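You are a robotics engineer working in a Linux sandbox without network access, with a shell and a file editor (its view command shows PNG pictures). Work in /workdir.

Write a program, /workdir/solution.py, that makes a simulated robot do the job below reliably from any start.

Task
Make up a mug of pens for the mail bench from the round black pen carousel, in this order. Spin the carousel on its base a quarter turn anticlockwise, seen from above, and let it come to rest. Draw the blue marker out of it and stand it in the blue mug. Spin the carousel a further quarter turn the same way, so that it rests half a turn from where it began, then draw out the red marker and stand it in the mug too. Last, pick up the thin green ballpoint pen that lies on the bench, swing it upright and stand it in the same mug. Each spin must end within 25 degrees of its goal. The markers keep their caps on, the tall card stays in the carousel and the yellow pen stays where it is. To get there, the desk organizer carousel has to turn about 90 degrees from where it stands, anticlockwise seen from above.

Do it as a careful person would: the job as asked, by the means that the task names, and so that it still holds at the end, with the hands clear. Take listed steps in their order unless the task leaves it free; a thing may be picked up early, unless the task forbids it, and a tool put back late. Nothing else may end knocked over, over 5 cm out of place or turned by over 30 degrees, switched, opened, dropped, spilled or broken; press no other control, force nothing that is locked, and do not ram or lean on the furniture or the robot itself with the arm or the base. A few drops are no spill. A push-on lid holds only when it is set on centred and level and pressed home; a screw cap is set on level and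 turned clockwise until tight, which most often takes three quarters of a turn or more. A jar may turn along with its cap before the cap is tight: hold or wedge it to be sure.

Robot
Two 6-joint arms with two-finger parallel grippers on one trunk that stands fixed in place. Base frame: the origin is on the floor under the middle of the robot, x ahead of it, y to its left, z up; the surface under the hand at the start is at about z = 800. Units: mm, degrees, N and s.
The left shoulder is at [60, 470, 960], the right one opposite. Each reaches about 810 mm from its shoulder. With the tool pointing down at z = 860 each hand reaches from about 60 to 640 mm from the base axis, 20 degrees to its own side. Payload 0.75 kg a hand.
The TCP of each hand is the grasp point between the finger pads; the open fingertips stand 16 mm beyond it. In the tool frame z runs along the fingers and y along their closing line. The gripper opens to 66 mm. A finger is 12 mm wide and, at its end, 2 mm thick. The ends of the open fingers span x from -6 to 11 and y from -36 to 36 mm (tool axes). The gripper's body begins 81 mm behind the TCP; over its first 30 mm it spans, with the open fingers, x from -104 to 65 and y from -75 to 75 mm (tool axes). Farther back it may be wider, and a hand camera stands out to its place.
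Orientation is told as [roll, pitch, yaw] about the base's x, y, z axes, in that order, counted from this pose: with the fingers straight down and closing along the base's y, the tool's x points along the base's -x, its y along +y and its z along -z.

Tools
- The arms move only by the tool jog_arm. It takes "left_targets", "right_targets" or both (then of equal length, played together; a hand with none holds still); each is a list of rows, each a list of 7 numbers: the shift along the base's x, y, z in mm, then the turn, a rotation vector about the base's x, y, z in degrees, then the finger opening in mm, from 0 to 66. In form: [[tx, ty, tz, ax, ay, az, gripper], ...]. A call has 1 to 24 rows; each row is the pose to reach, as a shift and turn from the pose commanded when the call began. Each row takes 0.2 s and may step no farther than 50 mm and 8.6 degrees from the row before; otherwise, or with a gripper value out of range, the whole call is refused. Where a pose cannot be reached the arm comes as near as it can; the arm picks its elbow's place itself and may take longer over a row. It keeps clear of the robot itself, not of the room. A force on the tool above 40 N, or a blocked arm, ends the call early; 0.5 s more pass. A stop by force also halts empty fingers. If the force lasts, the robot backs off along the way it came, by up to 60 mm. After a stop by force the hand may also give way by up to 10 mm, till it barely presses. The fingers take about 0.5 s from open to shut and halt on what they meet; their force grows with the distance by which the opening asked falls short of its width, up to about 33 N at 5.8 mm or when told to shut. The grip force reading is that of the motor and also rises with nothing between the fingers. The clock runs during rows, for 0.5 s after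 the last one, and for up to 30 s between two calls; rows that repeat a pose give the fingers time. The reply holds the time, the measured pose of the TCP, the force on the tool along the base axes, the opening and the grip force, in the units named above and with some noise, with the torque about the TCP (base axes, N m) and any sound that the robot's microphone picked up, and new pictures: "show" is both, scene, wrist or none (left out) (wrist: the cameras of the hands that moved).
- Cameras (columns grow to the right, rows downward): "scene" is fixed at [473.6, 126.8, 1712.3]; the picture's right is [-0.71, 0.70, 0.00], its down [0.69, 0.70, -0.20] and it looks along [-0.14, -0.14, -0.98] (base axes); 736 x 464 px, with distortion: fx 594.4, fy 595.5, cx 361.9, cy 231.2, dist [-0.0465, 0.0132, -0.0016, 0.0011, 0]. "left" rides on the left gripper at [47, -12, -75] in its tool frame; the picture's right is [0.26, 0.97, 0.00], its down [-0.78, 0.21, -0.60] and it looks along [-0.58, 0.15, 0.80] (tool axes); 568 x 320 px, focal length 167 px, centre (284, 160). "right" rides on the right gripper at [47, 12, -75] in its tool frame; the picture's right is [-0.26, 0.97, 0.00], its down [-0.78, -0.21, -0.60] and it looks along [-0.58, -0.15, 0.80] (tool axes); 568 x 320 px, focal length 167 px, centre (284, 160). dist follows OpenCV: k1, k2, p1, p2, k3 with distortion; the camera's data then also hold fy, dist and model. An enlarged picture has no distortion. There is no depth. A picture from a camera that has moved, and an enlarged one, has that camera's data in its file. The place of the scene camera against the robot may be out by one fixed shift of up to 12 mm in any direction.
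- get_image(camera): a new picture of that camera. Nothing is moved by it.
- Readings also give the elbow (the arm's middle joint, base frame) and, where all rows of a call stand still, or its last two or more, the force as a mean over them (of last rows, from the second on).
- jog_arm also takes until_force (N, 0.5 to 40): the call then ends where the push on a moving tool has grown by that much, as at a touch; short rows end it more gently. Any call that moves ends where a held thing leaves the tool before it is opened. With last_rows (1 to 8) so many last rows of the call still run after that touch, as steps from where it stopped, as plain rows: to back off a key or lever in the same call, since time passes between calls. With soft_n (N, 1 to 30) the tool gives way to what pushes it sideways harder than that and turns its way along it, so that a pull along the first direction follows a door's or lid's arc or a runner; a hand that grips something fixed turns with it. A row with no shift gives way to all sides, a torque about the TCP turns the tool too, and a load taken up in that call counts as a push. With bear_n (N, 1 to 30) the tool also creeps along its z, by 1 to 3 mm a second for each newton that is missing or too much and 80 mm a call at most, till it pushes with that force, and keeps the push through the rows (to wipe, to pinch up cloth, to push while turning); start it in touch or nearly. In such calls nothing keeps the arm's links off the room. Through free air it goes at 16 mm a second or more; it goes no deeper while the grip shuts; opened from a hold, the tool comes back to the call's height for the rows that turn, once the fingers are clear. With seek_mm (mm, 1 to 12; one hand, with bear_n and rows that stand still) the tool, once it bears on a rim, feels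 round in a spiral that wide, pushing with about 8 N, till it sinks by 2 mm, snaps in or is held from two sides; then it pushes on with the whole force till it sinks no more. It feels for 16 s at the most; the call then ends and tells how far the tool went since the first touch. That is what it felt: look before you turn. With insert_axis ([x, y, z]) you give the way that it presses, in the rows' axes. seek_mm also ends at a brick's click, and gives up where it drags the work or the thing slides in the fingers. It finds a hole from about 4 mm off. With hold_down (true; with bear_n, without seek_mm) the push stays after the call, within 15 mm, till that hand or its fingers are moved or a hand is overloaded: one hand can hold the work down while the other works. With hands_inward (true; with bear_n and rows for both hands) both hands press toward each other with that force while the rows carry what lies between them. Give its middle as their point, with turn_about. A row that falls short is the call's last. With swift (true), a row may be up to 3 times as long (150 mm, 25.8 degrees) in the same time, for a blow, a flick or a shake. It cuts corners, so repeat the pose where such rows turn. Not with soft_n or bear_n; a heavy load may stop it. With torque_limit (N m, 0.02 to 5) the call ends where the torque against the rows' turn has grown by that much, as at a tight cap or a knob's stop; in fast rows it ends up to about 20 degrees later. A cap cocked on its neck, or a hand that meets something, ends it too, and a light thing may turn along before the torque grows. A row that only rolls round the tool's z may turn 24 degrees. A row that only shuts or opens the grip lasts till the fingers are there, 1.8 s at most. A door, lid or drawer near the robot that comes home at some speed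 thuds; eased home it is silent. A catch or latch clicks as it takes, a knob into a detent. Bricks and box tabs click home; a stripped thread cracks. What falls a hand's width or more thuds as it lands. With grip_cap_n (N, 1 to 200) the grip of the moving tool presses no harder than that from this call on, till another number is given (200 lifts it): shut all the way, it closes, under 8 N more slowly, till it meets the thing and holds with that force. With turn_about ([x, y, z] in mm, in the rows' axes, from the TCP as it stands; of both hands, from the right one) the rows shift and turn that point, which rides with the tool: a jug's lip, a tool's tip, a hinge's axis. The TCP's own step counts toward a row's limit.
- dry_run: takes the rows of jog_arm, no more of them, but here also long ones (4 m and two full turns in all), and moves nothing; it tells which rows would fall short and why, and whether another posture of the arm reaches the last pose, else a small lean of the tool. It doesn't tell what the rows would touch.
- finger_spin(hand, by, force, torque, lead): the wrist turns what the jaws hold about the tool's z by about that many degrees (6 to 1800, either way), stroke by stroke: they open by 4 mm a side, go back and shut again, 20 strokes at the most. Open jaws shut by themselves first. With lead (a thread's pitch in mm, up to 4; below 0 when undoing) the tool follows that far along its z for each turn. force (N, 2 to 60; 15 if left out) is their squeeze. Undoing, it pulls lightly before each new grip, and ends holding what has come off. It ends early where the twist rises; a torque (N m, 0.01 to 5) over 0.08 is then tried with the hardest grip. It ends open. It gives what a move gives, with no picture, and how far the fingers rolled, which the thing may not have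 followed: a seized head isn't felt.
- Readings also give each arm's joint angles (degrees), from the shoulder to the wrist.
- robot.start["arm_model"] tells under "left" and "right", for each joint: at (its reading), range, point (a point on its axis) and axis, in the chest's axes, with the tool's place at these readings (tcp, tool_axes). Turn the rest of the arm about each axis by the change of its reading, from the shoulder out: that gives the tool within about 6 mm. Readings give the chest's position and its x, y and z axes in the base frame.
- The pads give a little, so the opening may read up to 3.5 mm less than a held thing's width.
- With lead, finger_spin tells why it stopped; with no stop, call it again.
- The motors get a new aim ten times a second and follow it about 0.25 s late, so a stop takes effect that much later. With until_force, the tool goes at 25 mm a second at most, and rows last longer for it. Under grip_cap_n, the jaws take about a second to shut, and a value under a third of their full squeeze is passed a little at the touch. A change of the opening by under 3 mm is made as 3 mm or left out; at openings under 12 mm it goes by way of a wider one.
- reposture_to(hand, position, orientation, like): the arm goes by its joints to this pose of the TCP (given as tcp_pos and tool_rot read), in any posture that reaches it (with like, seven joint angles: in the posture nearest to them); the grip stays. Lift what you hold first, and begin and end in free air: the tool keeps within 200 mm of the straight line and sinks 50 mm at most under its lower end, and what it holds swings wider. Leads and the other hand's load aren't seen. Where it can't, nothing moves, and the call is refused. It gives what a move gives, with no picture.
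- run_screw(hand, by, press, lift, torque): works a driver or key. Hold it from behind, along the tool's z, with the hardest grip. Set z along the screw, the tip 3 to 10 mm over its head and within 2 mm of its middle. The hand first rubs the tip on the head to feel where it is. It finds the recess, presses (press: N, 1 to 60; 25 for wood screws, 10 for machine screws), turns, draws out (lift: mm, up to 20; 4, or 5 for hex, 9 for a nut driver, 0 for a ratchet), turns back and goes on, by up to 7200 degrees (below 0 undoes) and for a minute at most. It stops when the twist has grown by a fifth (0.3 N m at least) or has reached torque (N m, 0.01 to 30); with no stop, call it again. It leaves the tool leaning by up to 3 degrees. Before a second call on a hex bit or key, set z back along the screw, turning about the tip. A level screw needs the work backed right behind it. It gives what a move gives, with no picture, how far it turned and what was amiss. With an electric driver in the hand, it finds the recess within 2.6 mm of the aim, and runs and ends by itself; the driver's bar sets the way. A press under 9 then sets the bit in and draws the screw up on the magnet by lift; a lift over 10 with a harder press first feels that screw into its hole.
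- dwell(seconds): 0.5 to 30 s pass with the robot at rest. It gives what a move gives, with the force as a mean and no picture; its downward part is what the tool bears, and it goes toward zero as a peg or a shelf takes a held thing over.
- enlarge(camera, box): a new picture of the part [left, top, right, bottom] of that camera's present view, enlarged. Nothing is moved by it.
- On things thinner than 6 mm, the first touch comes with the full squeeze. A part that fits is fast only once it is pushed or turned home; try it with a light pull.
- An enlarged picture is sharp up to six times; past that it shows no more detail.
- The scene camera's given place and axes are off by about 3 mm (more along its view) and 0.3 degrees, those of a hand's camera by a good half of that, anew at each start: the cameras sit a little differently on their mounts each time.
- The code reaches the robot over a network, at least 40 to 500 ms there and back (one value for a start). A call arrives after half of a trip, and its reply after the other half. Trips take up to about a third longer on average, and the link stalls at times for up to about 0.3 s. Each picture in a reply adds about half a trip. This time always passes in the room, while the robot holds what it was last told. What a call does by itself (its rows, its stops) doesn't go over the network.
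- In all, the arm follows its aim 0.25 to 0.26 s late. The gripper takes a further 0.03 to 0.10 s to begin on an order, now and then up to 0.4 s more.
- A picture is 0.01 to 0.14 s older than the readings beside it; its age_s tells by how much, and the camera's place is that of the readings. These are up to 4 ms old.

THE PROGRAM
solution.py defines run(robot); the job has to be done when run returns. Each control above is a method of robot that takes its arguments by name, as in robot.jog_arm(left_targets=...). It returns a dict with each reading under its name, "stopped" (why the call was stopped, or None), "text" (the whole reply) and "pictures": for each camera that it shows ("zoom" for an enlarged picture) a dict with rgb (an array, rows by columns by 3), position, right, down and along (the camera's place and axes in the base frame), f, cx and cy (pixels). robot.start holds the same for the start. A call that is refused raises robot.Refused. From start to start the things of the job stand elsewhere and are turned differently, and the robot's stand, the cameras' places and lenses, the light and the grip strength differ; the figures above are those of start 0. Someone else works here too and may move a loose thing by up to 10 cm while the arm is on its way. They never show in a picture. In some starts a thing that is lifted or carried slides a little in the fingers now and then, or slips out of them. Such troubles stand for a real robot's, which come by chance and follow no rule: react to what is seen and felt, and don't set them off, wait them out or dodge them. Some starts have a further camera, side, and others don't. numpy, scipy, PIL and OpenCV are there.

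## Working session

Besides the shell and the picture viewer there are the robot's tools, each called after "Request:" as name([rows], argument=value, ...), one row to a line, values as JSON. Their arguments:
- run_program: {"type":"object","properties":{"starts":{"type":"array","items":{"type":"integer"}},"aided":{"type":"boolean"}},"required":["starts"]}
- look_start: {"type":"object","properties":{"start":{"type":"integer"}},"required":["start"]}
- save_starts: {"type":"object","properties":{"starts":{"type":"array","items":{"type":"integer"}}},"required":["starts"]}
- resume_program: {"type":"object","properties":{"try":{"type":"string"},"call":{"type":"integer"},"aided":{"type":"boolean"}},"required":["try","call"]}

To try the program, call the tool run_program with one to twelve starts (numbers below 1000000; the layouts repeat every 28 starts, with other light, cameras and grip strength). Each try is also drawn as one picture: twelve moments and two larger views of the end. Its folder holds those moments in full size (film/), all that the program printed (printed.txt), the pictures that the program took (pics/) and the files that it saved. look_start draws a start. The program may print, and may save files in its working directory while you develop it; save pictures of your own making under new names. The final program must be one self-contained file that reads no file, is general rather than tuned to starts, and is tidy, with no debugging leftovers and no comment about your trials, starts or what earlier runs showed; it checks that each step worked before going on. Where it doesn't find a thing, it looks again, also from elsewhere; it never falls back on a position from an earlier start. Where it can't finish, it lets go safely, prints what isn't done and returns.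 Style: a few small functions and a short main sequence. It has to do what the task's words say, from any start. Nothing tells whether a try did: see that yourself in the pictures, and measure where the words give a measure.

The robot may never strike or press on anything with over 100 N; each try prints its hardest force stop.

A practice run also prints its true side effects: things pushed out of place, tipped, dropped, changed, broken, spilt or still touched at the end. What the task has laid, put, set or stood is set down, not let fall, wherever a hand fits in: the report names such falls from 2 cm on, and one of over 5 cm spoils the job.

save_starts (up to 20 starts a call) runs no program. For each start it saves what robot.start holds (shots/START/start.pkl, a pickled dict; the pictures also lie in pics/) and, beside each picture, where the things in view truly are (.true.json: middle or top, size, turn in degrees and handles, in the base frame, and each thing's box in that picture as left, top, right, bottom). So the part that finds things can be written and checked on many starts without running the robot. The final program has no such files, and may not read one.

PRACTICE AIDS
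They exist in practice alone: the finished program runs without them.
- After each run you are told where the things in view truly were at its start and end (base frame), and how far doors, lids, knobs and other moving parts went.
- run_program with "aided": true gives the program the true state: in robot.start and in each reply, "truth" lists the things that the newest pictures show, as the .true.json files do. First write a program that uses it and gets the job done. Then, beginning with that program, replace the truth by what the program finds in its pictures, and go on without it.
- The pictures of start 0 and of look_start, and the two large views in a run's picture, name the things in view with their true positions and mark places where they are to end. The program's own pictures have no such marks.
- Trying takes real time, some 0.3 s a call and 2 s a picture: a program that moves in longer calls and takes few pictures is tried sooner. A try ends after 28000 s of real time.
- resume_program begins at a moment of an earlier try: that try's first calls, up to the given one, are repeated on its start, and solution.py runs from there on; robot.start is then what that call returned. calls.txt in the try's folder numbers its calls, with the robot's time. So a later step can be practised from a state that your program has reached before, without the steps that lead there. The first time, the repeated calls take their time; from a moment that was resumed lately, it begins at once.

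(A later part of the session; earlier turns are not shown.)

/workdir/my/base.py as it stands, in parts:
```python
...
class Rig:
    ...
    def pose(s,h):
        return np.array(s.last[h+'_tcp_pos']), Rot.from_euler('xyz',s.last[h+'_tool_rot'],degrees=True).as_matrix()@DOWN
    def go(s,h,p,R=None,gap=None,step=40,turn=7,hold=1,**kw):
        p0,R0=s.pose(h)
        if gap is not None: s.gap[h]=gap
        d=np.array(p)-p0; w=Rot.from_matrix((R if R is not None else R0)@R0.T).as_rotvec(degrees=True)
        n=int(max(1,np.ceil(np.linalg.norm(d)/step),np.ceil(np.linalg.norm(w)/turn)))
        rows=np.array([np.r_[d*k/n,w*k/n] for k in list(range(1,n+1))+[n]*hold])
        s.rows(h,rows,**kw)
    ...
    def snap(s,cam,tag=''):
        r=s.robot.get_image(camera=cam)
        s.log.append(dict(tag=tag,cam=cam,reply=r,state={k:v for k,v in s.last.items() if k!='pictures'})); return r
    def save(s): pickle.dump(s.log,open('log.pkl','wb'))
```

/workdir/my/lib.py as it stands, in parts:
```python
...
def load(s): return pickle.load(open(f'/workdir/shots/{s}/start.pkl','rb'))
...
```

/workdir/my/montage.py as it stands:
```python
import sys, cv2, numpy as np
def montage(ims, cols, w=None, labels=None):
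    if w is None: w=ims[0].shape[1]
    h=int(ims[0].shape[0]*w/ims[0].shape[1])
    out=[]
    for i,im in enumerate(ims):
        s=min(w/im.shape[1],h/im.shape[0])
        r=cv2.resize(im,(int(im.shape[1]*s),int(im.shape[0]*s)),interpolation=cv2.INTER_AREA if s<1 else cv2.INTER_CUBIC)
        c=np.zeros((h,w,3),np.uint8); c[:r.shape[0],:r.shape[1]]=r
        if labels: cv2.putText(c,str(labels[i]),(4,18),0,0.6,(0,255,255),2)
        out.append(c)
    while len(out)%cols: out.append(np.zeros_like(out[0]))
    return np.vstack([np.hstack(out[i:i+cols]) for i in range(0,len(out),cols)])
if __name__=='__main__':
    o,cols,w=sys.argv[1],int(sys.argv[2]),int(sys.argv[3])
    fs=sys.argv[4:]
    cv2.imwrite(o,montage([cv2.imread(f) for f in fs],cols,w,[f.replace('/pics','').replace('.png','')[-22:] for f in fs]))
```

Request:
run_program(starts=[0,2], aided=true)

```text
start 0: the program ran to its end; ended at 54 s after 43 calls; force stops 0; side effects: none; picture: runs/004_start0/film.png
truly, at the start (base frame, mm): desk organizer carousel middle [558.0, -31.0, 900.0], turned to 0.0 degrees (shut 0.0, open 360.0); marker pen middle [590.0, 60.0, 914.0], turned -180.0 degrees; mug top [393.0, 208.0, 807.0], turned -16.0 degrees; marker pen middle [560.0, -120.0, 914.0], turned -180.0 degrees; ballpoint pen middle [315.0, 113.0, 805.0], turned 91.0 degrees; rate chart middle [499.0, -30.0, 999.0], turned 90.0 degrees; ballpoint pen middle [297.0, -105.0, 805.0], turned -180.0 degrees; marker cap middle [560.0, -120.0, 1001.0], turned -180.0 degrees; mug middle [410.0, 203.0, 847.0], turned -16.0 degrees; desk organizer middle [530.0, -30.0, 810.0], turned 90.0 degrees; marker cap middle [590.0, 60.0, 1001.0], turned -180.0 degrees; parcel middle [600.0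, -290.0, 830.0], turned -94.0 degrees; envelope middle [370.0, -500.0, 801.0], turned 90.0 degrees; clipped report middle [590.0, 310.0, 801.0], turned -180.0 degrees
truly, at the end (base frame, mm): desk organizer carousel middle [558.0, -31.0, 900.0], turned to 0.0 degrees (shut 0.0, open 360.0); marker pen middle [590.0, 60.0, 914.0], turned -180.0 degrees; mug top [393.0, 208.0, 807.0], turned -16.0 degrees; marker pen middle [560.0, -120.0, 914.0], turned -180.0 degrees; ballpoint pen middle [315.0, 113.0, 805.0], turned 91.0 degrees; mug middle [410.0, 203.0, 847.0], turned -16.0 degrees; rate chart middle [499.0, -30.0, 999.0], turned 90.0 degrees; marker cap middle [590.0, 60.0, 1001.0], turned -180.0 degrees; envelope middle [370.0, -500.0, 801.0], turned 90.0 degrees; ballpoint pen middle [297.0, -105.0, 805.0], turned -180.0 degrees; clipped report middle [590.0, 310.0, 801.0], turned -180.0 degrees; desk organizer middle [530.0, -30.0, 810.0], turned 90.0 degrees; mail bench middle drawer middle [441.0, 0.0, 675.0], slid to 0.0 (shut 0.0, open 357.0); marker cap middle [560.0, -120.0, 1001.0], turned -180.0 degrees; parcel middle [600.0, -290.0, 830.0], turned -94.0 degrees; envelope middle [370.0, 600.0, 801.0], turned 90.0 degrees
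truly, parts that move: desk organizer carousel turns from 0 (shut) to 360 (open) degrees: 0 at the start, 0 to 0 on the way, 0 at the end; mail bench middle drawer slides from 0 (shut) to 357 (open) mm: 0 at the start, 0 to 0 on the way, 0 at the end
 0.1  0.3 -0.1] [10.4, -10.7, 7.1] [44.9, -8.5, 0.0, 92.0, 0.2, 96.8, 44.7]
1 0 [-1.5  1.5  8. ] [-1.5 -1.3  0.2] [-0.9, -0.7, 6.1] [29.9, -6.1, 0.0, 97.4, 0.6, 86.8, 30.1]
1 1 [ 0.6  0.5 -0.6] [-0.1 -0.4  0.2] [-1.1, 2.0, 2.7] [30.3, -4.6, 0.0, 97.4, -0.1, 86.8, 30.5]
2 0 [-0.3  1.2 -1.8] [0.2 0.1 0.2] [-1.6, 2.4, 0.8] [30.4, -4.4, 0.0, 97.4, -0.1, 87.2, 0.5]
2 1 [-0.3  1.2 -1.8] [ 0.2  0.1 -0.2] [-3.5, 1.7, -1.4] [30.4, -4.4, 0.0, 97.4, -0.1, 87.2, 0.1]
3 0 [-1.2 -0.9 -1.2] [ 0.5  0.2 -0.3] [-9.4, 6.5, -7.1] [30.8, -4.2, 0.0, 97.1, -0.3, 87.6, 60.5]
3 1 [-0.8  0.  -1.3] [ 0.4  0.2 -0.1] [-7.8, 2.9, -4.2] [30.5, -4.2, 0.0, 97.1, -0.2, 87.6, 60.4]
4 0 [ 2.9 -1.7 -3.4] [-0.2  1.7 -0.4] [9.7, -7.3, 5.1] [29.6, -21.3, 0.0, 118.8, 1.7, 53.9, -1.3]
4 1 [0.1 1.2 0.2] [-0.1  0.3  0.1] [10.9, -4.6, 4.4] [30.2, -22.8, 0.0, 119.7, 0.0, 53.3, 0.3]
5 0 [ 0.  -0.4  0.9] [ 0.1 -0.4  0. ] [9.4, -5.8, 2.3] [31.0, -35.0, 0.0, 142.5, -4.7, 12.3, 4.9]
5 1 [-0.4  0.4  0.1] [-0.1 -0.1 -0.2] [8.8, -4.7, -1.7] [30.5, -35.1, 0.0, 142.5, -1.3, 12.5, 1.4]
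6 0 [-1.5 -0.8  1.7] [-0.4 -0.6 -0.2] [-9.7, 2.8, -5.5] [26.4, -22.8, 0.0, 124.4, 10.9, 18.2, -12.3]
6 1 [-0.3 -0.1  0.2] [-0.1 -0.1  0.1] [-9.4, 2.9, -5.7] [26.3, -22.5, 0.0, 124.1, 9.7, 18.7, -11.0]
7 0 [ 0.3 -1.9 24.8] [ 0.2 -0.2  0. ] [0.4, 3.3, 4.2] [26.7, -16.9, 0.0, 134.6, 49.3, 3.5, -51.1]
7 1 [ 0.8 -1.1 20.5] [ 0.4 -0.3 -0. ] [1.1, 2.6, 2.7] [26.6, -16.4, 0.0, 135.2, 64.1, 3.0, -66.3]
8 0 [-0.6  6.9 -8. ] [0.3 0.8 0.6] [-7.8, 7.6, 1.6] [39.3, -11.6, 0.0, 135.4, 148.6, 9.1, -150.9]
8 1 [-0.1 -0.9  2. ] [-0.4 -0.4  0.2] [-7.6, 7.5, -2.5] [40.4, -11.6, 0.0, 134.1, 153.6, 9.0, -155.7]
9 0 [  4.3  -7.1 -14.9] [ 0.8  1.4 -0.2] [3.4, -1.3, -8.1] [40.5, -18.4, 0.0, 110.1, 10.2, 25.3, -11.0]
9 1 [ 1.1 -0.8  1.2] [ 0.5  0.2 -0.2] [1.0, -3.9, -8.0] [40.1, -20.0, 0.0, 109.1, 10.2, 26.9, -11.5]
10 0 [-3.4  2.  11.2] [-0.6 -1.4 -0.3] [11.3, -5.9, 2.1] [30.5, -24.6, 0.0, 119.6, -0.3, 53.6, 0.3]
10 1 [-3.8  3.3  6.9] [-0.4 -0.9  0.1] [-0.8, 0.1, 5.7] [30.4, -24.4, 0.0, 120.1, -0.4, 53.4, 0.6]
11 0 [ 1.7  0.1 -3.9] [0.7 0.  0. ] [-11.2, 5.8, -6.8] [30.6, -3.9, 0.0, 97.2, -0.6, 87.0, 30.5]
11 1 [ 0.1 -0.9 -3. ] [0.2 0.6 0.1] [-7.6, 4.2, -6.7] [30.4, -3.8, 0.0, 97.0, 0.2, 87.5, 30.4]
12 0 [ 1.  -0.3  6.8] [-0.5 -0.2  0.2] [1.1, 0.4, 7.0] [48.2, 3.4, 0.0, 105.9, 0.2, 70.2, 48.2]
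12 1 [-0.1  0.8  0.3] [ 0.  -0.3  0.2] [2.2, -1.6, 7.2] [48.4, 3.7, 0.0, 106.8, -0.2, 69.2, 48.7]
dict_keys(['stopped', 'text', 'taken', 'truth', 'pictures'])
taken

start 2: the program ran to its end; ended at 43 s after 43 calls; force stops 0; side effects: none; picture: runs/004_start2/film.png
truly, at the start (base frame, mm): desk organizer carousel middle [608.0, -31.0, 900.0], turned to 0.0 degrees (shut 0.0, open 360.0); marker pen middle [640.0, 60.0, 914.0], turned 180.0 degrees; mug top [458.0, 300.0, 807.0], turned -74.0 degrees; ballpoint pen middle [379.0, 166.0, 805.0], turned -177.0 degrees; ballpoint pen middle [347.0, -105.0, 805.0], turned -180.0 degrees; mug middle [463.0, 283.0, 847.0], turned -74.0 degrees; rate chart middle [549.0, -30.0, 999.0], turned 90.0 degrees; marker cap middle [610.0, -120.0, 1001.0], turned 180.0 degrees; marker cap middle [640.0, 60.0, 1001.0], turned 180.0 degrees; desk organizer middle [580.0, -30.0, 810.0], turned 90.0 degrees; clipped report middle [640.0, 310.0, 801.0], turned -180.0 degrees; mail bench middle drawer middle [491.0, 0.0, 675.0], slid to 0.0 (shut 0.0, open 357.0); parcel middle [650.0, -290.0, 830.0], turned -94.0 degrees
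truly, at the end (base frame, mm): desk organizer carousel middle [608.0, -31.0, 900.0], turned to 0.0 degrees (shut 0.0, open 360.0); marker pen middle [640.0, 60.0, 914.0], turned 180.0 degrees; ballpoint pen middle [379.0, 166.0, 805.0], turned -177.0 degrees; mug middle [463.0, 283.0, 847.0], turned -74.0 degrees; ballpoint pen middle [347.0, -105.0, 805.0], turned -180.0 degrees; rate chart middle [549.0, -30.0, 999.0], turned 90.0 degrees; envelope middle [420.0, -500.0, 801.0], turned 90.0 degrees; marker cap middle [640.0, 60.0, 1001.0], turned 180.0 degrees; desk organizer middle [580.0, -30.0, 810.0], turned 90.0 degrees; mail bench middle drawer middle [491.0, 0.0, 675.0], slid to 0.0 (shut 0.0, open 357.0); clipped report middle [640.0, 310.0, 801.0], turned -180.0 degrees; marker cap middle [610.0, -120.0, 1001.0], turned 180.0 degrees
truly, parts that move: desk organizer carousel turns from 0 (shut) to 360 (open) degrees: 0 at the start, 0 to 0 on the way, 0 at the end; mail bench middle drawer slides from 0 (shut) to 357 (open) mm: 0 at the start, 0 to 0 on the way, 0 at the end
] [ 0.1 -0.1  0.1] [10.5, -8.6, 5.4] [45.1, -8.7, 0.0, 92.0, -0.1, 96.8, 45.2]
1 0 [-4.9  2.4  7.6] [-0.9 -0.5 -0.2] [0.4, -1.2, 6.1] [30.1, -6.0, 0.0, 97.4, 0.6, 87.7, 29.9]
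1 1 [-0.9  1.  -1.5] [-0.3  0.3 -0.2] [-1.5, 0.3, 3.5] [30.1, -4.5, 0.0, 97.4, 0.4, 87.3, 29.8]
2 0 [ 0.5  1.1 -3.2] [0.3 0.2 0.9] [-4.8, 3.7, -2.8] [30.3, -4.2, 0.0, 97.4, -0.1, 87.1, 1.2]
2 1 [ 0.   0.3 -2.2] [ 0.2  0.2 -0.4] [-9.1, 5.9, -6.6] [30.4, -4.2, 0.0, 97.2, -0.1, 87.3, 0.0]
3 0 [-0.1 -0.5  1.1] [ 0.7 -0.  -0.4] [-8.4, 5.8, -5.6] [30.8, -4.2, 0.0, 96.5, -0.6, 87.9, 60.4]
3 1 [ 0.7 -1.8  1.2] [ 0.1 -0.2 -0.1] [0.7, -1.2, 4.2] [30.7, -4.2, 0.0, 96.5, -0.2, 87.5, 60.5]
4 0 [ 1.5 -0.4 -3.5] [-0.4  1.4 -0.1] [9.3, -6.9, 5.6] [29.7, -21.8, 0.0, 119.4, 1.3, 53.5, -0.7]
4 1 [1.1 0.5 0.5] [-0.1  0.2  0. ] [11.0, -4.0, 5.0] [30.2, -22.6, 0.0, 119.5, 0.0, 53.3, 0.1]
5 0 [-0.7 -0.5  0.8] [ 0.3 -0.2 -0.1] [9.5, -5.4, 3.9] [31.2, -35.1, 0.0, 142.3, -5.0, 12.8, 5.0]
5 1 [0.3 0.9 0.9] [-0.1 -0.3  0.4] [7.1, -2.8, 3.1] [30.9, -35.1, 0.0, 142.5, -5.4, 12.4, 5.9]
6 0 [-4.1  0.5 -1.4] [-0.3 -0.5 -0.2] [-11.6, 3.3, -6.7] [26.4, -23.3, 0.0, 125.3, 10.8, 17.9, -12.3]
6 1 [-0.4  0.2 -0.1] [ 0.1  0.3 -0.4] [-11.4, 2.8, -7.0] [26.0, -22.5, 0.0, 123.9, 11.5, 19.4, -13.1]
7 0 [ 1.3 -2.  25.7] [ 0.1 -0.5 -0.3] [2.4, 1.4, 2.8] [26.4, -16.8, 0.0, 134.6, 58.9, 3.7, -61.1]
7 1 [ 0.7  2.1 -1.1] [0.  0.1 0.4] [0.3, -4.3, 4.6] [25.9, -14.1, 0.0, 137.8, 137.6, 4.7, -139.6]
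8 0 [-1.4  3.7 -6.7] [0.1 0.8 0.6] [-8.5, 9.3, 1.2] [40.0, -11.4, 0.0, 135.1, 152.7, 9.0, -154.5]
8 1 [ 0.8 -1.5  0.7] [-0.2 -0.1 -0.3] [-7.6, 8.8, -3.1] [40.1, -11.3, 0.0, 133.8, 148.2, 8.9, -150.6]
9 0 [  5.   -5.1 -11.3] [ 1.   1.1 -0.3] [0.7, -0.4, -9.2] [40.1, -18.6, 0.0, 109.6, 10.6, 26.0, -11.9]
9 1 [0.8 0.2 2.9] [-0.  -0.4  0.2] [7.0, -2.8, -1.1] [40.2, -20.4, 0.0, 109.6, 9.1, 25.9, -10.4]
10 0 [-3.7  0.4 11. ] [-0.7 -1.  -0.2] [4.2, -3.1, 2.9] [30.8, -24.4, 0.0, 119.4, -0.2, 53.8, 0.6]
10 1 [-1.3  1.9  3.7] [-0.3 -0.8  0. ] [0.2, -1.4, 7.8] [30.4, -23.7, 0.0, 120.1, -0.4, 52.9, 0.5]
11 0 [-0.8  0.4 -4.3] [ 0.4  0.5 -0.2] [-11.9, 6.2, -7.9] [30.4, -4.1, 0.0, 97.6, -0.1, 87.2, 30.2]
11 1 [ 0.   0.5 -1. ] [ 0.3  0.4 -0. ] [-9.2, 5.4, -8.5] [30.3, -4.1, 0.0, 96.9, -0.1, 87.7, 30.3]
12 0 [1.7 0.  5.1] [-0.2 -0.7  0.3] [2.8, -0.8, 7.2] [48.3, 3.5, 0.0, 106.1, -0.3, 69.8, 48.7]
12 1 [-0.3 -0.5  0.8] [-0.4 -0.1  0.4] [1.2, -2.0, 7.0] [48.4, 3.8, 0.0, 106.7, 0.2, 69.2, 48.6]
dict_keys(['stopped', 'text', 'taken', 'truth', 'pictures'])
taken
```

```bash
cd /workdir; ls runs/004_start0 runs/004_start0/pics | head -30; python3 - <<'E'
import sys; sys.path.insert(0,'my')
from lib import *
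from montage import montage
np.set_printoptions(precision=1,suppress=True,linewidth=150)
L=pickle.load(open('runs/004_start0/log.pkl','rb'))
ims=[l['reply']['pictures'][l['cam']]['rgb'][...,::-1] for l in L if l['tag'].startswith('p')]
cv2.imwrite('my/a.png',montage(ims[:12],3,568,list(range(12))))
print([ (t['name'],t.get('box')) for t in L[7]['reply']['truth']] if isinstance(L[7]['reply']['truth'],list) else L[7]['reply']['truth'])
E
```

```text
runs/004_start0:
calls.txt
film
film.png
log.pkl
pics
printed.txt
solution.py

runs/004_start0/pics:
000_left.json
000_left.png
000_right.json
000_right.png
000_scene.json
000_scene.png
001_left.json
001_left.png
002_right.json
002_right.png
007_left.json
007_left.png
010_left.json
010_left.png
014_left.json
014_left.png
018_left.json
018_left.png
021_left.json
021_left.png
[('desk organizer carousel', None), ('marker pen', None), ('mug', None), ('marker pen', None), ('ballpoint pen', None), ('mug', None), ('envelope', None), ('ballpoint pen', None), ('marker cap', None), ('clipped report', None), ('rate chart', None), ('marker cap', None), ('parcel', None), ('clipped report', None), ('parcel', None)]
```

View /workdir/my/a.png

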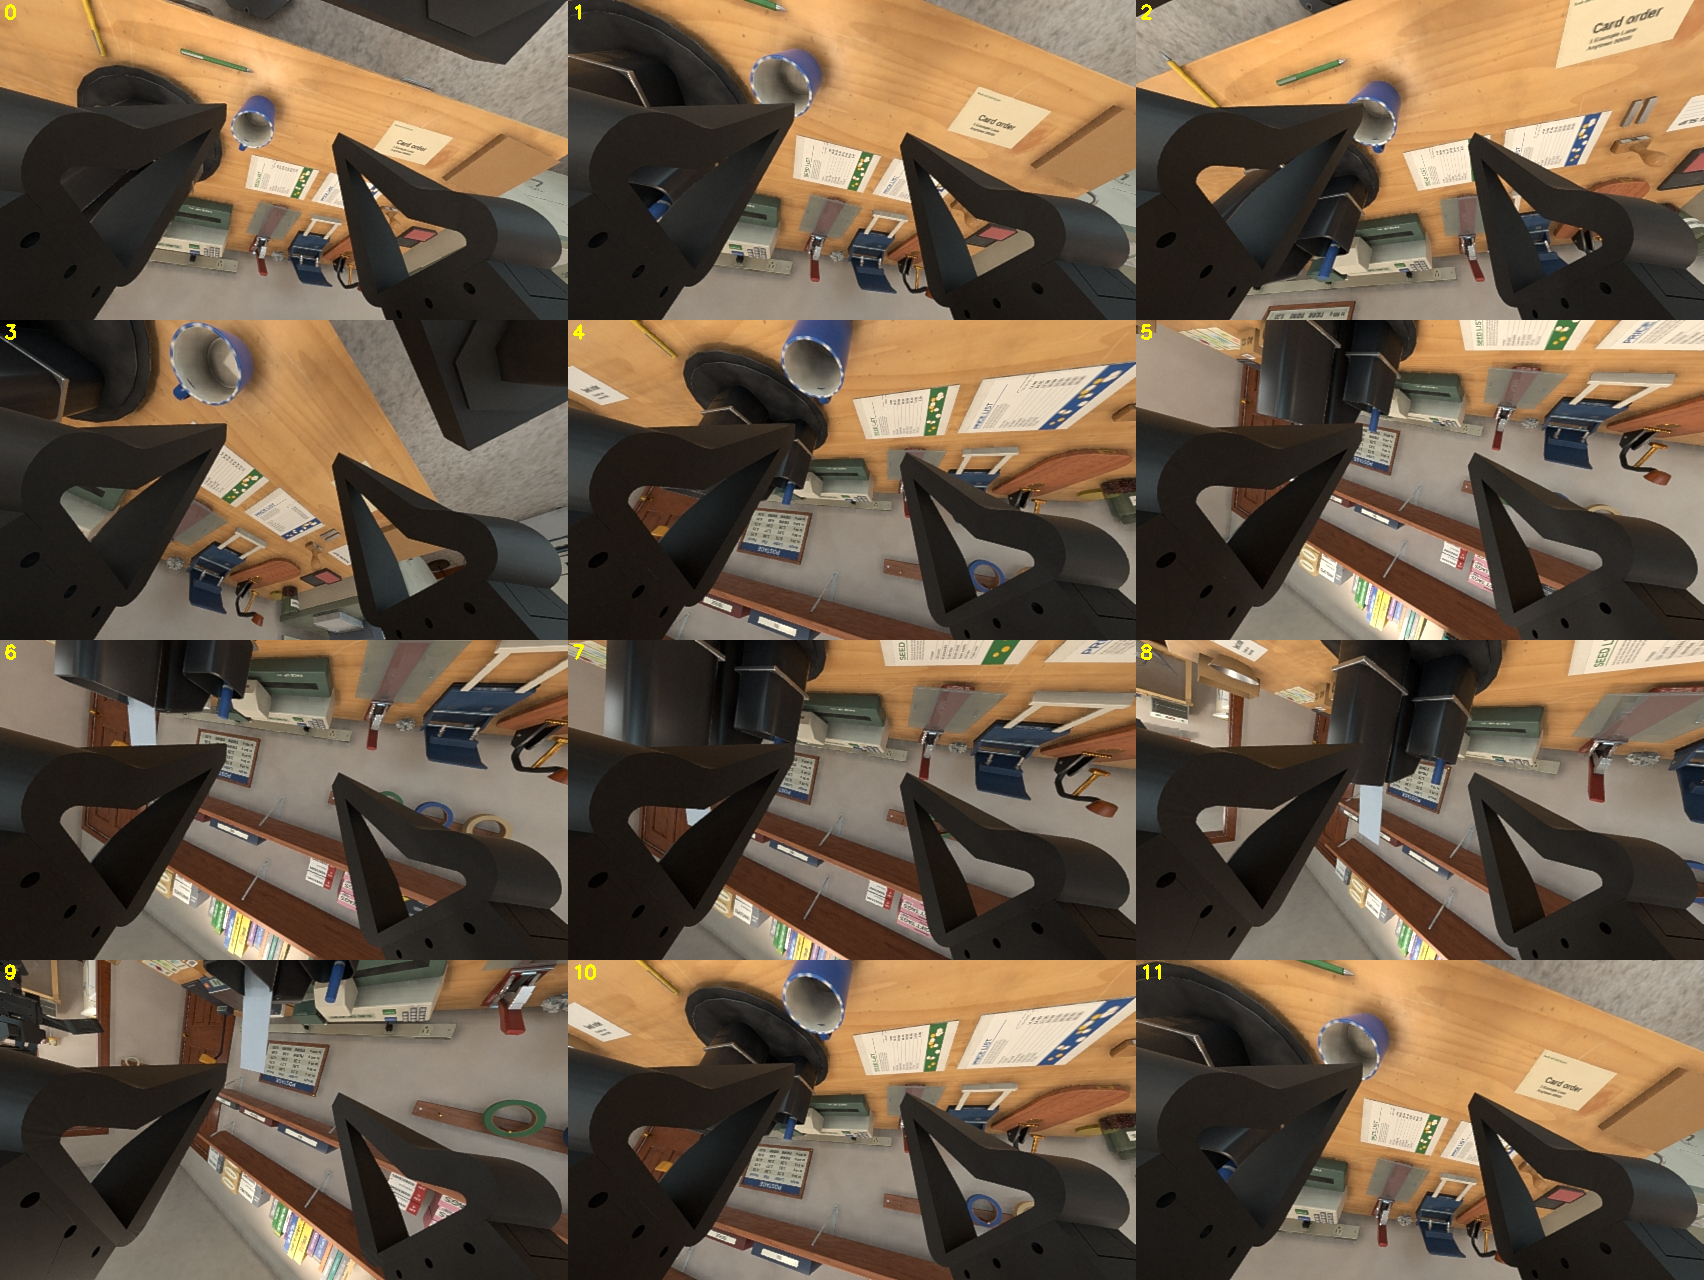

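```bash
cd /workdir; python3 - <<'E'
import sys; sys.path.insert(0,'my')
from lib import *
L=pickle.load(open('runs/004_start0/log.pkl','rb'))
for t in L[7]['reply']['truth'][:3]: print(t)
print(L[7]['state'].keys())
print({k:v for k,v in L[7]['reply']['pictures']['left'].items() if k!='rgb'})
E
head -20 runs/004_start0/calls.txt; ls runs/004_start0/film; find / -name "*.xml" -path "*aloha*" 2>/dev/null | head -3; pip list 2>/dev/null | head -40
```

```text
{'name': 'desk organizer carousel', 'centre': [558.0, -31.0, 900.0], 'moves': 'turns', 'axis': [0.0, 0.0, 1.0], 'pivot': [530.0, -30.0, 820.0], 'now': 0.0, 'shut_open': [0.0, 360.0]}
{'name': 'marker pen', 'centre': [590.0, 60.0, 914.0], 'size': [17.0, 17.0, 176.0], 'yaw': -180.0, 'tilt': 0, 'foot_top_z': [826.0, 1002.0]}
{'name': 'mug', 'top': [393.0, 208.0, 807.0], 'size': [51.0, 51.0], 'yaw': -16.0}
dict_keys(['stopped', 'text', 'time_s', 'left_tcp_pos', 'left_tool_rot', 'left_force', 'left_torque', 'left_finger_gap', 'left_grasp_force', 'left_joint angles', 'left_elbow', 'right_tcp_pos', 'right_tool_rot', 'right_force', 'right_torque', 'right_finger_gap', 'right_grasp_force', 'right_joint angles', 'right_elbow', "left joints allow a turn about the tool's z of", 'chest position', 'chest axes', 'truth'])
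{'position': array([ 266. ,  334.3, 1047.7]), 'right': array([ 0.3744,  0.9002, -0.222 ]), 'down': array([-0.0102,  0.2434,  0.9699]), 'along': array([ 0.9272, -0.3608,  0.1003]), 'f': 167.1, 'cx': 284.0, 'cy': 160.0, 'age_s': 0.099}
1 0.2 s get_image
2 0.9 s get_image
3 3.3 s jog_arm
4 4.9 s jog_arm
5 6.1 s jog_arm
6 6.4 s get_image
7 8.2 s jog_arm
8 9.4 s jog_arm
9 9.7 s get_image
10 11.8 s jog_arm
11 13.1 s jog_arm
12 13.5 s get_image
13 16.4 s jog_arm
14 17.6 s jog_arm
15 18.0 s get_image
16 21.1 s jog_arm
17 22.4 s jog_arm
18 22.7 s get_image
19 24.9 s jog_arm
20 26.2 s jog_arm
00_0s.png
01_6s.png
02_12s.png
03_18s.png
04_23s.png
05_28s.png
06_35s.png
07_41s.png
08_48s.png
09_53s.png
10_54s.png
11_54s.png
```

View /workdir/runs/004_start0/film.png

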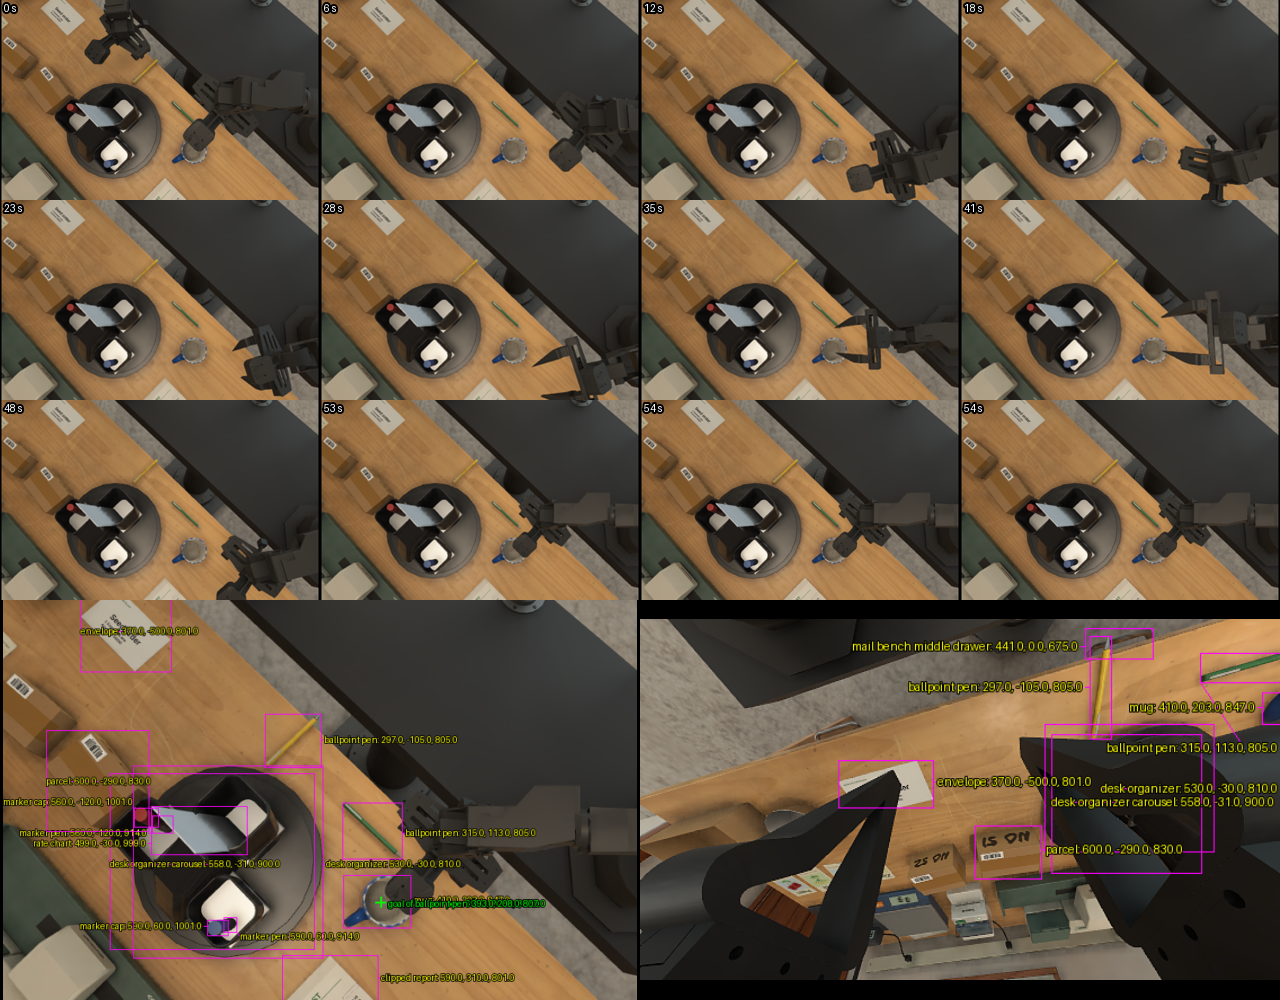

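```bash
cd /workdir; cat > my/kin.py <<'E'
import numpy as np
from scipy.spatial.transform import Rotation as Rot
DOWN = np.diag([-1.0, 1.0, -1.0])
SH={'left':np.array([60,470,960.]),'right':np.array([60,-470,960.])}
def tool_axes(azimuth, tilt, roll=0.0):
    return Rot.from_euler("ZY", [azimuth, -tilt], degrees=True).as_matrix() @ DOWN @ Rot.from_euler("z", roll, degrees=True).as_matrix()
def rz(a): return Rot.from_euler('z',a,degrees=True).as_matrix()
def arm(h,p,R):
    w=p-200*R[:,2]; v=w-SH[h]; d=np.linalg.norm(v)
    a,b=305.9,300.
    dd=min(d,605.); x=(a*a-b*b+dd*dd)/(2*dd); u=v/d
    up=np.array([0,0,1.])-u[2]*u; up/=np.linalg.norm(up)
    e=SH[h]+x*u+np.sqrt(max(a*a-x*x,0))*up
    f=(w-e)/np.linalg.norm(w-e)
    return d,np.degrees(np.arccos(f@R[:,2])),e,w
def hand_pts(g):
    P=[]
    for z in np.linspace(16,-64,9):
        k=16-z
        for s in(-1,1):
            for y in (g/2,g/2+min(42,2+0.6*k)):
                for x in(-6-0.12*k,11+0.1*k): P.append([x,s*y,z])
    def bx(x0,x1,y0,y1,z0,z1):
        for x in np.linspace(x0,x1,3):
            for y in np.linspace(y0,y1,5):
                for z in np.linspace(z0,z1,3): P.append([x,y,z])
    w=max(55,g/2+42)
    bx(-30,35,-w,w,-125,-72); bx(-104,-55,-22,22,-130,-81); bx(30,65,-25,25,-105,-72); bx(-32,32,-32,32,-230,-130)
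    return np.array(P)
def sdbox(P,c,h):
    q=np.abs(P-c)-h; return np.linalg.norm(np.maximum(q,0),axis=-1)+np.minimum(q.max(-1),0)
def sdseg(P,a,b,r):
    a=np.array(a,float);b=np.array(b,float); t=np.clip((P-a)@(b-a)/((b-a)@(b-a)),0,1); return np.linalg.norm(P-a-t[:,None]*(b-a),axis=1)-r
def car_d(P,piv,th):
    Q=(P-np.r_[piv,0])@rz(th)
    d={}
    d['tall']=sdbox(Q,[-60,0,940],np.array([30,30,104]))-10
    d['bcup']=sdbox(Q,[45,75,901],np.array([30,30,65]))-10
    d['rcup']=sdbox(Q,[45,-75,911],np.array([30,30,75]))-10
    d['fin']=np.max([sdbox(Q,[65,0,936],np.array([70,27,110])),(Q[:,0]-20)*0.55+(Q[:,2]-1046)*0.84,(Q[:,0]-75)*0.95+(Q[:,2]-1010)*0.31],0)
    d['card']=sdbox(Q,[-13,0,1110],np.array([11,35,62]))
    d['blue']=sdseg(Q,[60,90,900],[60,90,1020],10)
    d['red']=sdseg(Q,[30,-90,900],[30,-90,1020],10)
    return d
E
python3 - <<'E'
import sys; sys.path.insert(0,'my')
from kin import *
H=hand_pts(0)
for piv in [(530,-30),(580,-30),(530,20),(530,-80),(580,20)]:
  for h,ths in(('left',(0,30,45,60,75,90)),('right',(0,15,30,45,60,90,120,150,180))):
    out=[]
    for th in ths:
        best=None
        tip=np.r_[piv,0]+rz(th)@np.array([-72,41,1025.])
        for az in range(-90,91,5):
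            for t in (45,55,65,75):
                R=tool_axes(az,t); p=tip-16*R[:,2]; d,j5,e,w=arm(h,p,R)
                D=car_d(H@R.T+p,piv,th)
                if h=='right' and th>90: D.pop('blue')
                far=H[:,2]<-20
                m={k:(v.min() if k!='tall' else v[far].min()+12) for k,v in D.items()}
                c=min(min(m.values()),(598-d),30)+0.01*min(j5,30)
                if best is None or c>best[0]: best=(c,az,t,int(d),int(j5),min(m,key=m.get))
        out.append(f'{th}:{best[0]:.0f}/az{best[1]}/t{best[2]}/d{best[3]}/{best[5]}')
    print(piv,h,' '.join(out))
E
```

```text
(530, -30) left 0:30/az-90/t55/d523/card 30:30/az-80/t75/d474/bcup 45:30/az-35/t55/d522/tall 60:30/az-40/t55/d536/card 75:30/az-30/t65/d543/card 90:30/az-20/t75/d565/bcup
(530, -30) right 0:24/az-10/t75/d564/tall 15:29/az-15/t75/d561/tall 30:30/az-20/t65/d567/tall 45:30/az-25/t65/d566/tall 60:30/az-30/t75/d560/card 90:30/az-20/t75/d511/bcup 120:30/az10/t75/d433/bcup 150:30/az55/t55/d504/card 180:30/az70/t75/d526/bcup
(580, -30) left 0:30/az-90/t55/d562/card 30:30/az-80/t75/d512/bcup 45:30/az-40/t55/d543/card 60:30/az-40/t55/d562/card 75:30/az-30/t65/d567/card 90:21/az-25/t75/d576/bcup
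(580, -30) right 0:22/az-5/t75/d566/tall 15:28/az-10/t75/d562/tall 30:30/az-15/t75/d560/tall 45:30/az-20/t75/d560/tall 60:30/az-25/t75/d564/card 90:30/az-20/t75/d536/bcup 120:30/az10/t75/d465/bcup 150:30/az50/t55/d539/card 180:27/az70/t75/d571/bcup
(530, 20) left 0:30/az-90/t55/d497/card 30:30/az-80/t75/d444/bcup 45:30/az-30/t55/d488/tall 60:30/az-35/t55/d502/card 75:30/az-25/t55/d536/card 90:30/az-20/t75/d521/bcup
(530, 20) right 0:20/az0/t75/d576/tall 15:26/az-5/t75/d572/tall 30:30/az-5/t75/d551/tall 45:30/az-10/t65/d561/tall 60:30/az-15/t65/d563/tall 90:30/az-20/t75/d555/bcup 120:30/az10/t75/d471/bcup 150:30/az55/t55/d528/card 180:30/az70/t75/d547/bcup
(530, -80) left 0:30/az-90/t55/d551/card 30:30/az-80/t75/d506/bcup 45:30/az-50/t55/d549/card 60:30/az-35/t65/d557/card 75:30/az-35/t75/d558/bcup 90:12/az-45/t65/d585/card
(530, -80) right 0:27/az-20/t75/d554/tall 15:30/az-25/t75/d551/tall 30:30/az-35/t75/d566/tall 45:30/az-40/t75/d565/card 60:30/az-40/t55/d564/card 90:30/az-20/t75/d469/bcup 120:30/az10/t75/d397/bcup 150:30/az50/t55/d477/card 180:30/az70/t75/d509/bcup
(580, 20) left 0:30/az-90/t55/d538/card 30:30/az-80/t75/d485/bcup 45:30/az-30/t55/d514/tall 60:30/az-35/t55/d529/card 75:30/az-25/t55/d561/card 90:30/az-20/t75/d545/bcup
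(580, 20) right 0:18/az5/t75/d579/tall 15:25/az0/t75/d573/tall 30:29/az0/t75/d553/tall 45:30/az-5/t65/d565/tall 60:30/az-10/t65/d567/tall 90:30/az-15/t75/d560/card 120:30/az10/t75/d501/bcup 150:30/az50/t55/d562/card 180:19/az65/t75/d579/bcup
```

```bash
cd /workdir; cat > my/p2.py <<'E'
SH={'left':np.array([60,470,960.]),'right':np.array([60,-470,960.])}
def rz(a): return Rot.from_euler('z',a,degrees=True).as_matrix()
def settle(g,h,p,R,tol=2.0,**kw):
    g.go(h,p,R,**kw)
    for k in range(4):
        q,Rq=g.pose(h)
        if np.linalg.norm(q-p)<tol and Rot.from_matrix(Rq@R.T).magnitude()<0.02: break
        g.go(h,p,R)
    q,Rq=g.pose(h); print('  at',h,np.round(p),'err',np.round(q-p,1),np.round(Rot.from_matrix(Rq@R.T).as_rotvec(degrees=True),1),'n',k,'J',g.last[h+'_joint angles'])
def T(g,name,tr=None): return [t for t in (tr or g.truth) if t['name']==name]
def look(g,cam,tag=''):
    r=g.snap(cam,tag); g.truth=r['truth']; return r
def zoom(g,cam,box,tag=''):
    r=g.robot.enlarge(camera=cam,box=box); g.log.append(dict(tag=tag,cam='zoom',reply=r,state={k:v for k,v in g.last.items() if k!='pictures'})); return r
def ang(g): return [t['now'] for t in g.last['truth'] if t['name']=='desk organizer carousel']
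def show(g):
    for t in g.last['truth']:
        if 'marker' in t['name'] or 'rate' in t['name']: print('    ',t['name'],t['centre'],'tilt',t['tilt'],'yaw',t['yaw'],t['foot_top_z'])
def push_pose(piv,th,off=0):
    az=10+0.3*th; rel=az-th
    gap=max(0,27*np.tan(np.radians(np.clip(rel+31,-80,50))))+2 if rel>-31 else 2
    tip=np.r_[piv,0]+rz(th)@np.array([-72,40+gap+off,1022.])
    for t in range(45,81,2):
        R=tool_axes(az,t); p=tip-16*R[:,2]
        if np.linalg.norm(p-200*R[:,2]-SH['right'])<578: break
    return p,R
def spin(g,piv,a,b):
    p,R=push_pose(piv,a,15); back=np.r_[R[:2,2]/np.linalg.norm(R[:2,2]),0]
    settle(g,'right',p-90*back,R,gap=0,tol=5)
    settle(g,'right',p,R,step=15,tol=4)
    print('angle',ang(g))
    for th in np.arange(a,b+1,15):
        p,R=push_pose(piv,th); g.go('right',p,R,step=5)
        print(th,'angle',ang(g),np.round(g.pose('right')[0]-p),g.last['right_force'],g.last['right_joint angles'][4:])
    g.last=g.robot.dwell(seconds=2); print('angle',ang(g))
    back=np.r_[R[:2,2]/np.linalg.norm(R[:2,2]),0]
    g.go('right',p-80*back+[0,0,30],R,step=15); look(g,'scene','spun'); print('angle',ang(g)); show(g)
def marker(g,piv,mug,cap,side,tag):
    v=cap-SH['left']; az=np.degrees(np.arctan2(v[1],v[0])); R=tool_axes(az+(20 if side>0 else 0),60)
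    p=cap+[0,0,19]
    settle(g,'left',p-70*R[:,2]+[0,0,80],R,tol=6)
    settle(g,'left',p-70*R[:,2],R); look(g,'left',tag+'pre')
    settle(g,'left',p,R,step=12); look(g,'left',tag+'at')
    g.go('left',p,R,gap=0,hold=5); print('gap',g.last['left_finger_gap'],g.last['left_grasp_force']); look(g,'left',tag+'grip'); show(g)
    settle(g,'left',p+[0,0,190],R,step=15,tol=5); look(g,'left',tag+'up'); look(g,'scene'); show(g)
    v=mug-SH['left']; a2=np.degrees(np.arctan2(v[1],v[0]))
    R2=tool_axes(a2+30*side,60)
    d=rz(a2+60*side)[:,0]; lean=Rot.from_rotvec(np.cross([0,0,1],d)*6,degrees=True).as_matrix(); R2=lean@R2; u=lean[:,2]
    foot=mug+12*d
    settle(g,'left',foot+194*u+[0,0,200],R2,tol=5,step=25)
    settle(g,'left',foot+194*u+[0,0,105],R2,step=15); look(g,'right',tag+'over'); zoom(g,'right',[184,60,384,260],tag+'over'); look(g,'scene'); print('want foot',foot+[0,0,105],'centre',foot+[0,0,105]+88*u,'cap',foot+[0,0,105]+175*u); show(g)
    settle(g,'left',foot+194*u+[0,0,3],R2,step=10); look(g,'right',tag+'in'); print('want centre',foot+[0,0,3]+88*u,g.last['left_force']); show(g)
    g.go('left',g.pose('left')[0],g.pose('left')[1],gap=34,hold=5); g.last=g.robot.dwell(seconds=1); show(g)
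    g.go('left',g.pose('left')[0]-60*R2[:,2]+[0,0,40],R2,step=12); g.go('left',[280,300,1130],tool_axes(a2,30),gap=66); look(g,'right',tag+'done'); look(g,'scene'); show(g)
def run(robot):
    g=Rig(robot); g.truth=robot.start['truth']
    settle(g,'left',np.array([250,330,1100]),tool_axes(-30,10),tol=8)
    look(g,'scene')
    piv=np.array(T(g,'desk organizer carousel')[0]['pivot'][:2]); mug=np.array([t['top'] for t in T(g,'mug') if 'top' in t][0])
    for k,(a,side,tag) in enumerate([(0,1,'b'),(90,-1,'r')]):
        spin(g,piv,a,a+90)
        v=mug-[250,-30,0]
        settle(g,'right',np.array([250,-30,1030]),tool_axes(np.degrees(np.arctan2(v[1],v[0]))+10,40),gap=66,tol=8)
        look(g,'scene')
        cap=min((np.array(t['centre']) for t in T(g,'marker cap') if np.linalg.norm(np.array(t['centre'])[:2]-piv)<150),key=lambda c:np.linalg.norm(c-SH['left']))
        marker(g,piv,mug,cap,side,tag)
        g.save()
E
cat my/base.py my/p2.py > solution.py
```

```text
(no output)
```

Request:
run_program(starts=[0], aided=true)

```text
start 0: the program ran to its end; ended at 153 s after 97 calls; force stops 0; side effects: none; picture: runs/005_start0/film.png
truly, at the start (base frame, mm): desk organizer carousel middle [558.0, -31.0, 900.0], turned to 0.0 degrees (shut 0.0, open 360.0); marker pen middle [590.0, 60.0, 914.0], turned -180.0 degrees; mug top [393.0, 208.0, 807.0], turned -16.0 degrees; marker pen middle [560.0, -120.0, 914.0], turned -180.0 degrees; ballpoint pen middle [315.0, 113.0, 805.0], turned 91.0 degrees; rate chart middle [499.0, -30.0, 999.0], turned 90.0 degrees; ballpoint pen middle [297.0, -105.0, 805.0], turned -180.0 degrees; marker cap middle [560.0, -120.0, 1001.0], turned -180.0 degrees; mug middle [410.0, 203.0, 847.0],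 turned -16.0 degrees; desk organizer middle [530.0, -30.0, 810.0], turned 90.0 degrees; marker cap middle [590.0, 60.0, 1001.0], turned -180.0 degrees; parcel middle [600.0, -290.0, 830.0], turned -94.0 degrees; envelope middle [370.0, -500.0, 801.0], turned 90.0 degrees; clipped report middle [590.0, 310.0, 801.0], turned -180.0 degrees
truly, at the end (base frame, mm): desk organizer carousel middle [502.0, -29.0, 900.0], turned to 179.2 degrees (shut 0.0, open 360.0); marker pen middle [412.0, 213.0, 886.0], turned -101.0 degrees; mug top [393.0, 208.0, 807.0], turned -16.0 degrees; marker pen middle [367.0, 154.0, 815.0], turned 61.0 degrees; ballpoint pen middle [315.0, 113.0, 805.0], turned 91.0 degrees; ballpoint pen middle [297.0, -105.0, 805.0], turned -180.0 degrees; marker cap middle [455.0, 229.0, 961.0], turned -101.0 degrees; marker cap middle [286.0, 187.0, 821.0], turned 61.0 degrees; rate chart middle [562.0, -30.0, 999.0], turned -91.0 degrees; mug middle [410.0, 203.0, 847.0], turned -16.0 degrees; desk organizer middle [530.0, -30.0, 810.0], turned 90.0 degrees
truly, parts that move: desk organizer carousel turns from 0 (shut) to 360 (open) degrees: 0 at the start, 0 to 179.2 on the way, 179.2 at the end; postage meter ink cover turns from 0 (shut) to 100 (open) degrees: -0 at the start, -0 to -0 on the way, -0 at the end; postage meter start key slides from 0 (shut) to 3 (open) mm: -0 at the start, -0 to -0 on the way, -0 at the end; postage meter zero key slides from 0 (shut) to 3 (open) mm: -0 at the start, -0 to -0 on the way, -0 at the end; postage meter clear key slides from 0 (shut) to 3 (open) mm: -0 at the start, -0 to -0 on the way, -0 at the end
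.0] tilt 32 yaw -102.0 [932.0, 989.0]
  at left [ 501.   61. 1210.] err [ 2.9 -2.2 -1.3] [0.2 0.1 0.2] n 0 J [42.9, 16.6, 0.0, 58.1, -0.5, 45.4, 0.4]
     marker pen [412.0, 213.0, 886.0] tilt 32 yaw -102.0 [805.0, 968.0]
     marker pen [500.0, 59.0, 1102.0] tilt 2 yaw 0.0 [1014.0, 1191.0]
     marker cap [498.0, 56.0, 1189.0] tilt 2 yaw 0.0 [1164.0, 1215.0]
     rate chart [562.0, -30.0, 999.0] tilt 9 yaw -91.0 [826.0, 1172.0]
     marker cap [455.0, 230.0, 961.0] tilt 32 yaw -102.0 [932.0, 989.0]
  at left [ 388.  176. 1200.] err [0.6 0.5 1.3] [-0.1  0.  -0.1] n 1 J [28.6, -10.5, 0.0, 90.8, 36.5, 57.2, -49.5]
  at left [ 388.  176. 1105.] err [-1.1  0.2 -0.2] [-0.1  0.1  0.2] n 2 J [28.9, -10.9, 0.0, 109.8, 46.6, 42.8, -64.9]
want foot [391.28944763 196.12254191 912.        ] centre [389.97823728 187.01797068 999.51792679] cap [ 388.68192706  178.01686048 1086.04133169]
     marker pen [412.0, 213.0, 886.0] tilt 32 yaw -102.0 [805.0, 968.0]
     marker pen [399.0, 169.0, 995.0] tilt 8 yaw -23.0 [906.0, 1083.0]
     marker cap [388.0, 176.0, 1081.0] tilt 8 yaw -23.0 [1055.0, 1107.0]
     marker cap [455.0, 230.0, 961.0] tilt 32 yaw -102.0 [932.0, 989.0]
     rate chart [562.0, -30.0, 999.0] tilt 9 yaw -91.0 [826.0, 1172.0]
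  at left [ 388.  176. 1003.] err [ 0.5  0.1 -0.8] [0.1 0.2 0.1] n 1 J [28.8, -4.0, 0.0, 123.1, 69.0, 32.0, -93.1]
want centre [389.97823728 187.01797068 897.51792679] [-0.2, 1.2, 3.8]
     marker pen [412.0, 213.0, 886.0] tilt 32 yaw -101.0 [805.0, 967.0]
     marker pen [405.0, 161.0, 891.0] tilt 14 yaw -22.0 [802.0, 979.0]
     marker cap [391.0, 177.0, 975.0] tilt 14 yaw -22.0 [948.0, 1002.0]
     marker cap [455.0, 230.0, 961.0] tilt 32 yaw -101.0 [932.0, 989.0]
     rate chart [562.0, -30.0, 999.0] tilt 9 yaw -91.0 [826.0, 1172.0]
     marker pen [412.0, 213.0, 886.0] tilt 32 yaw -101.0 [805.0, 967.0]
     marker pen [401.0, 160.0, 887.0] tilt 16 yaw -22.0 [799.0, 975.0]
     marker cap [384.0, 175.0, 971.0] tilt 16 yaw -22.0 [944.0, 998.0]
     marker cap [455.0, 229.0, 961.0] tilt 32 yaw -101.0 [932.0, 989.0]
     rate chart [562.0, -30.0, 999.0] tilt 9 yaw -91.0 [826.0, 1172.0]
     marker pen [412.0, 213.0, 886.0] tilt 32 yaw -101.0 [805.0, 967.0]
     marker pen [367.0, 154.0, 815.0] tilt 86 yaw 61.0 [797.0, 833.0]
     marker cap [455.0, 229.0, 961.0] tilt 32 yaw -101.0 [932.0, 989.0]
     marker cap [286.0, 187.0, 821.0] tilt 86 yaw 61.0 [806.0, 836.0]
     rate chart [562.0, -30.0, 999.0] tilt 9 yaw -91.0 [826.0, 1172.0]
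```

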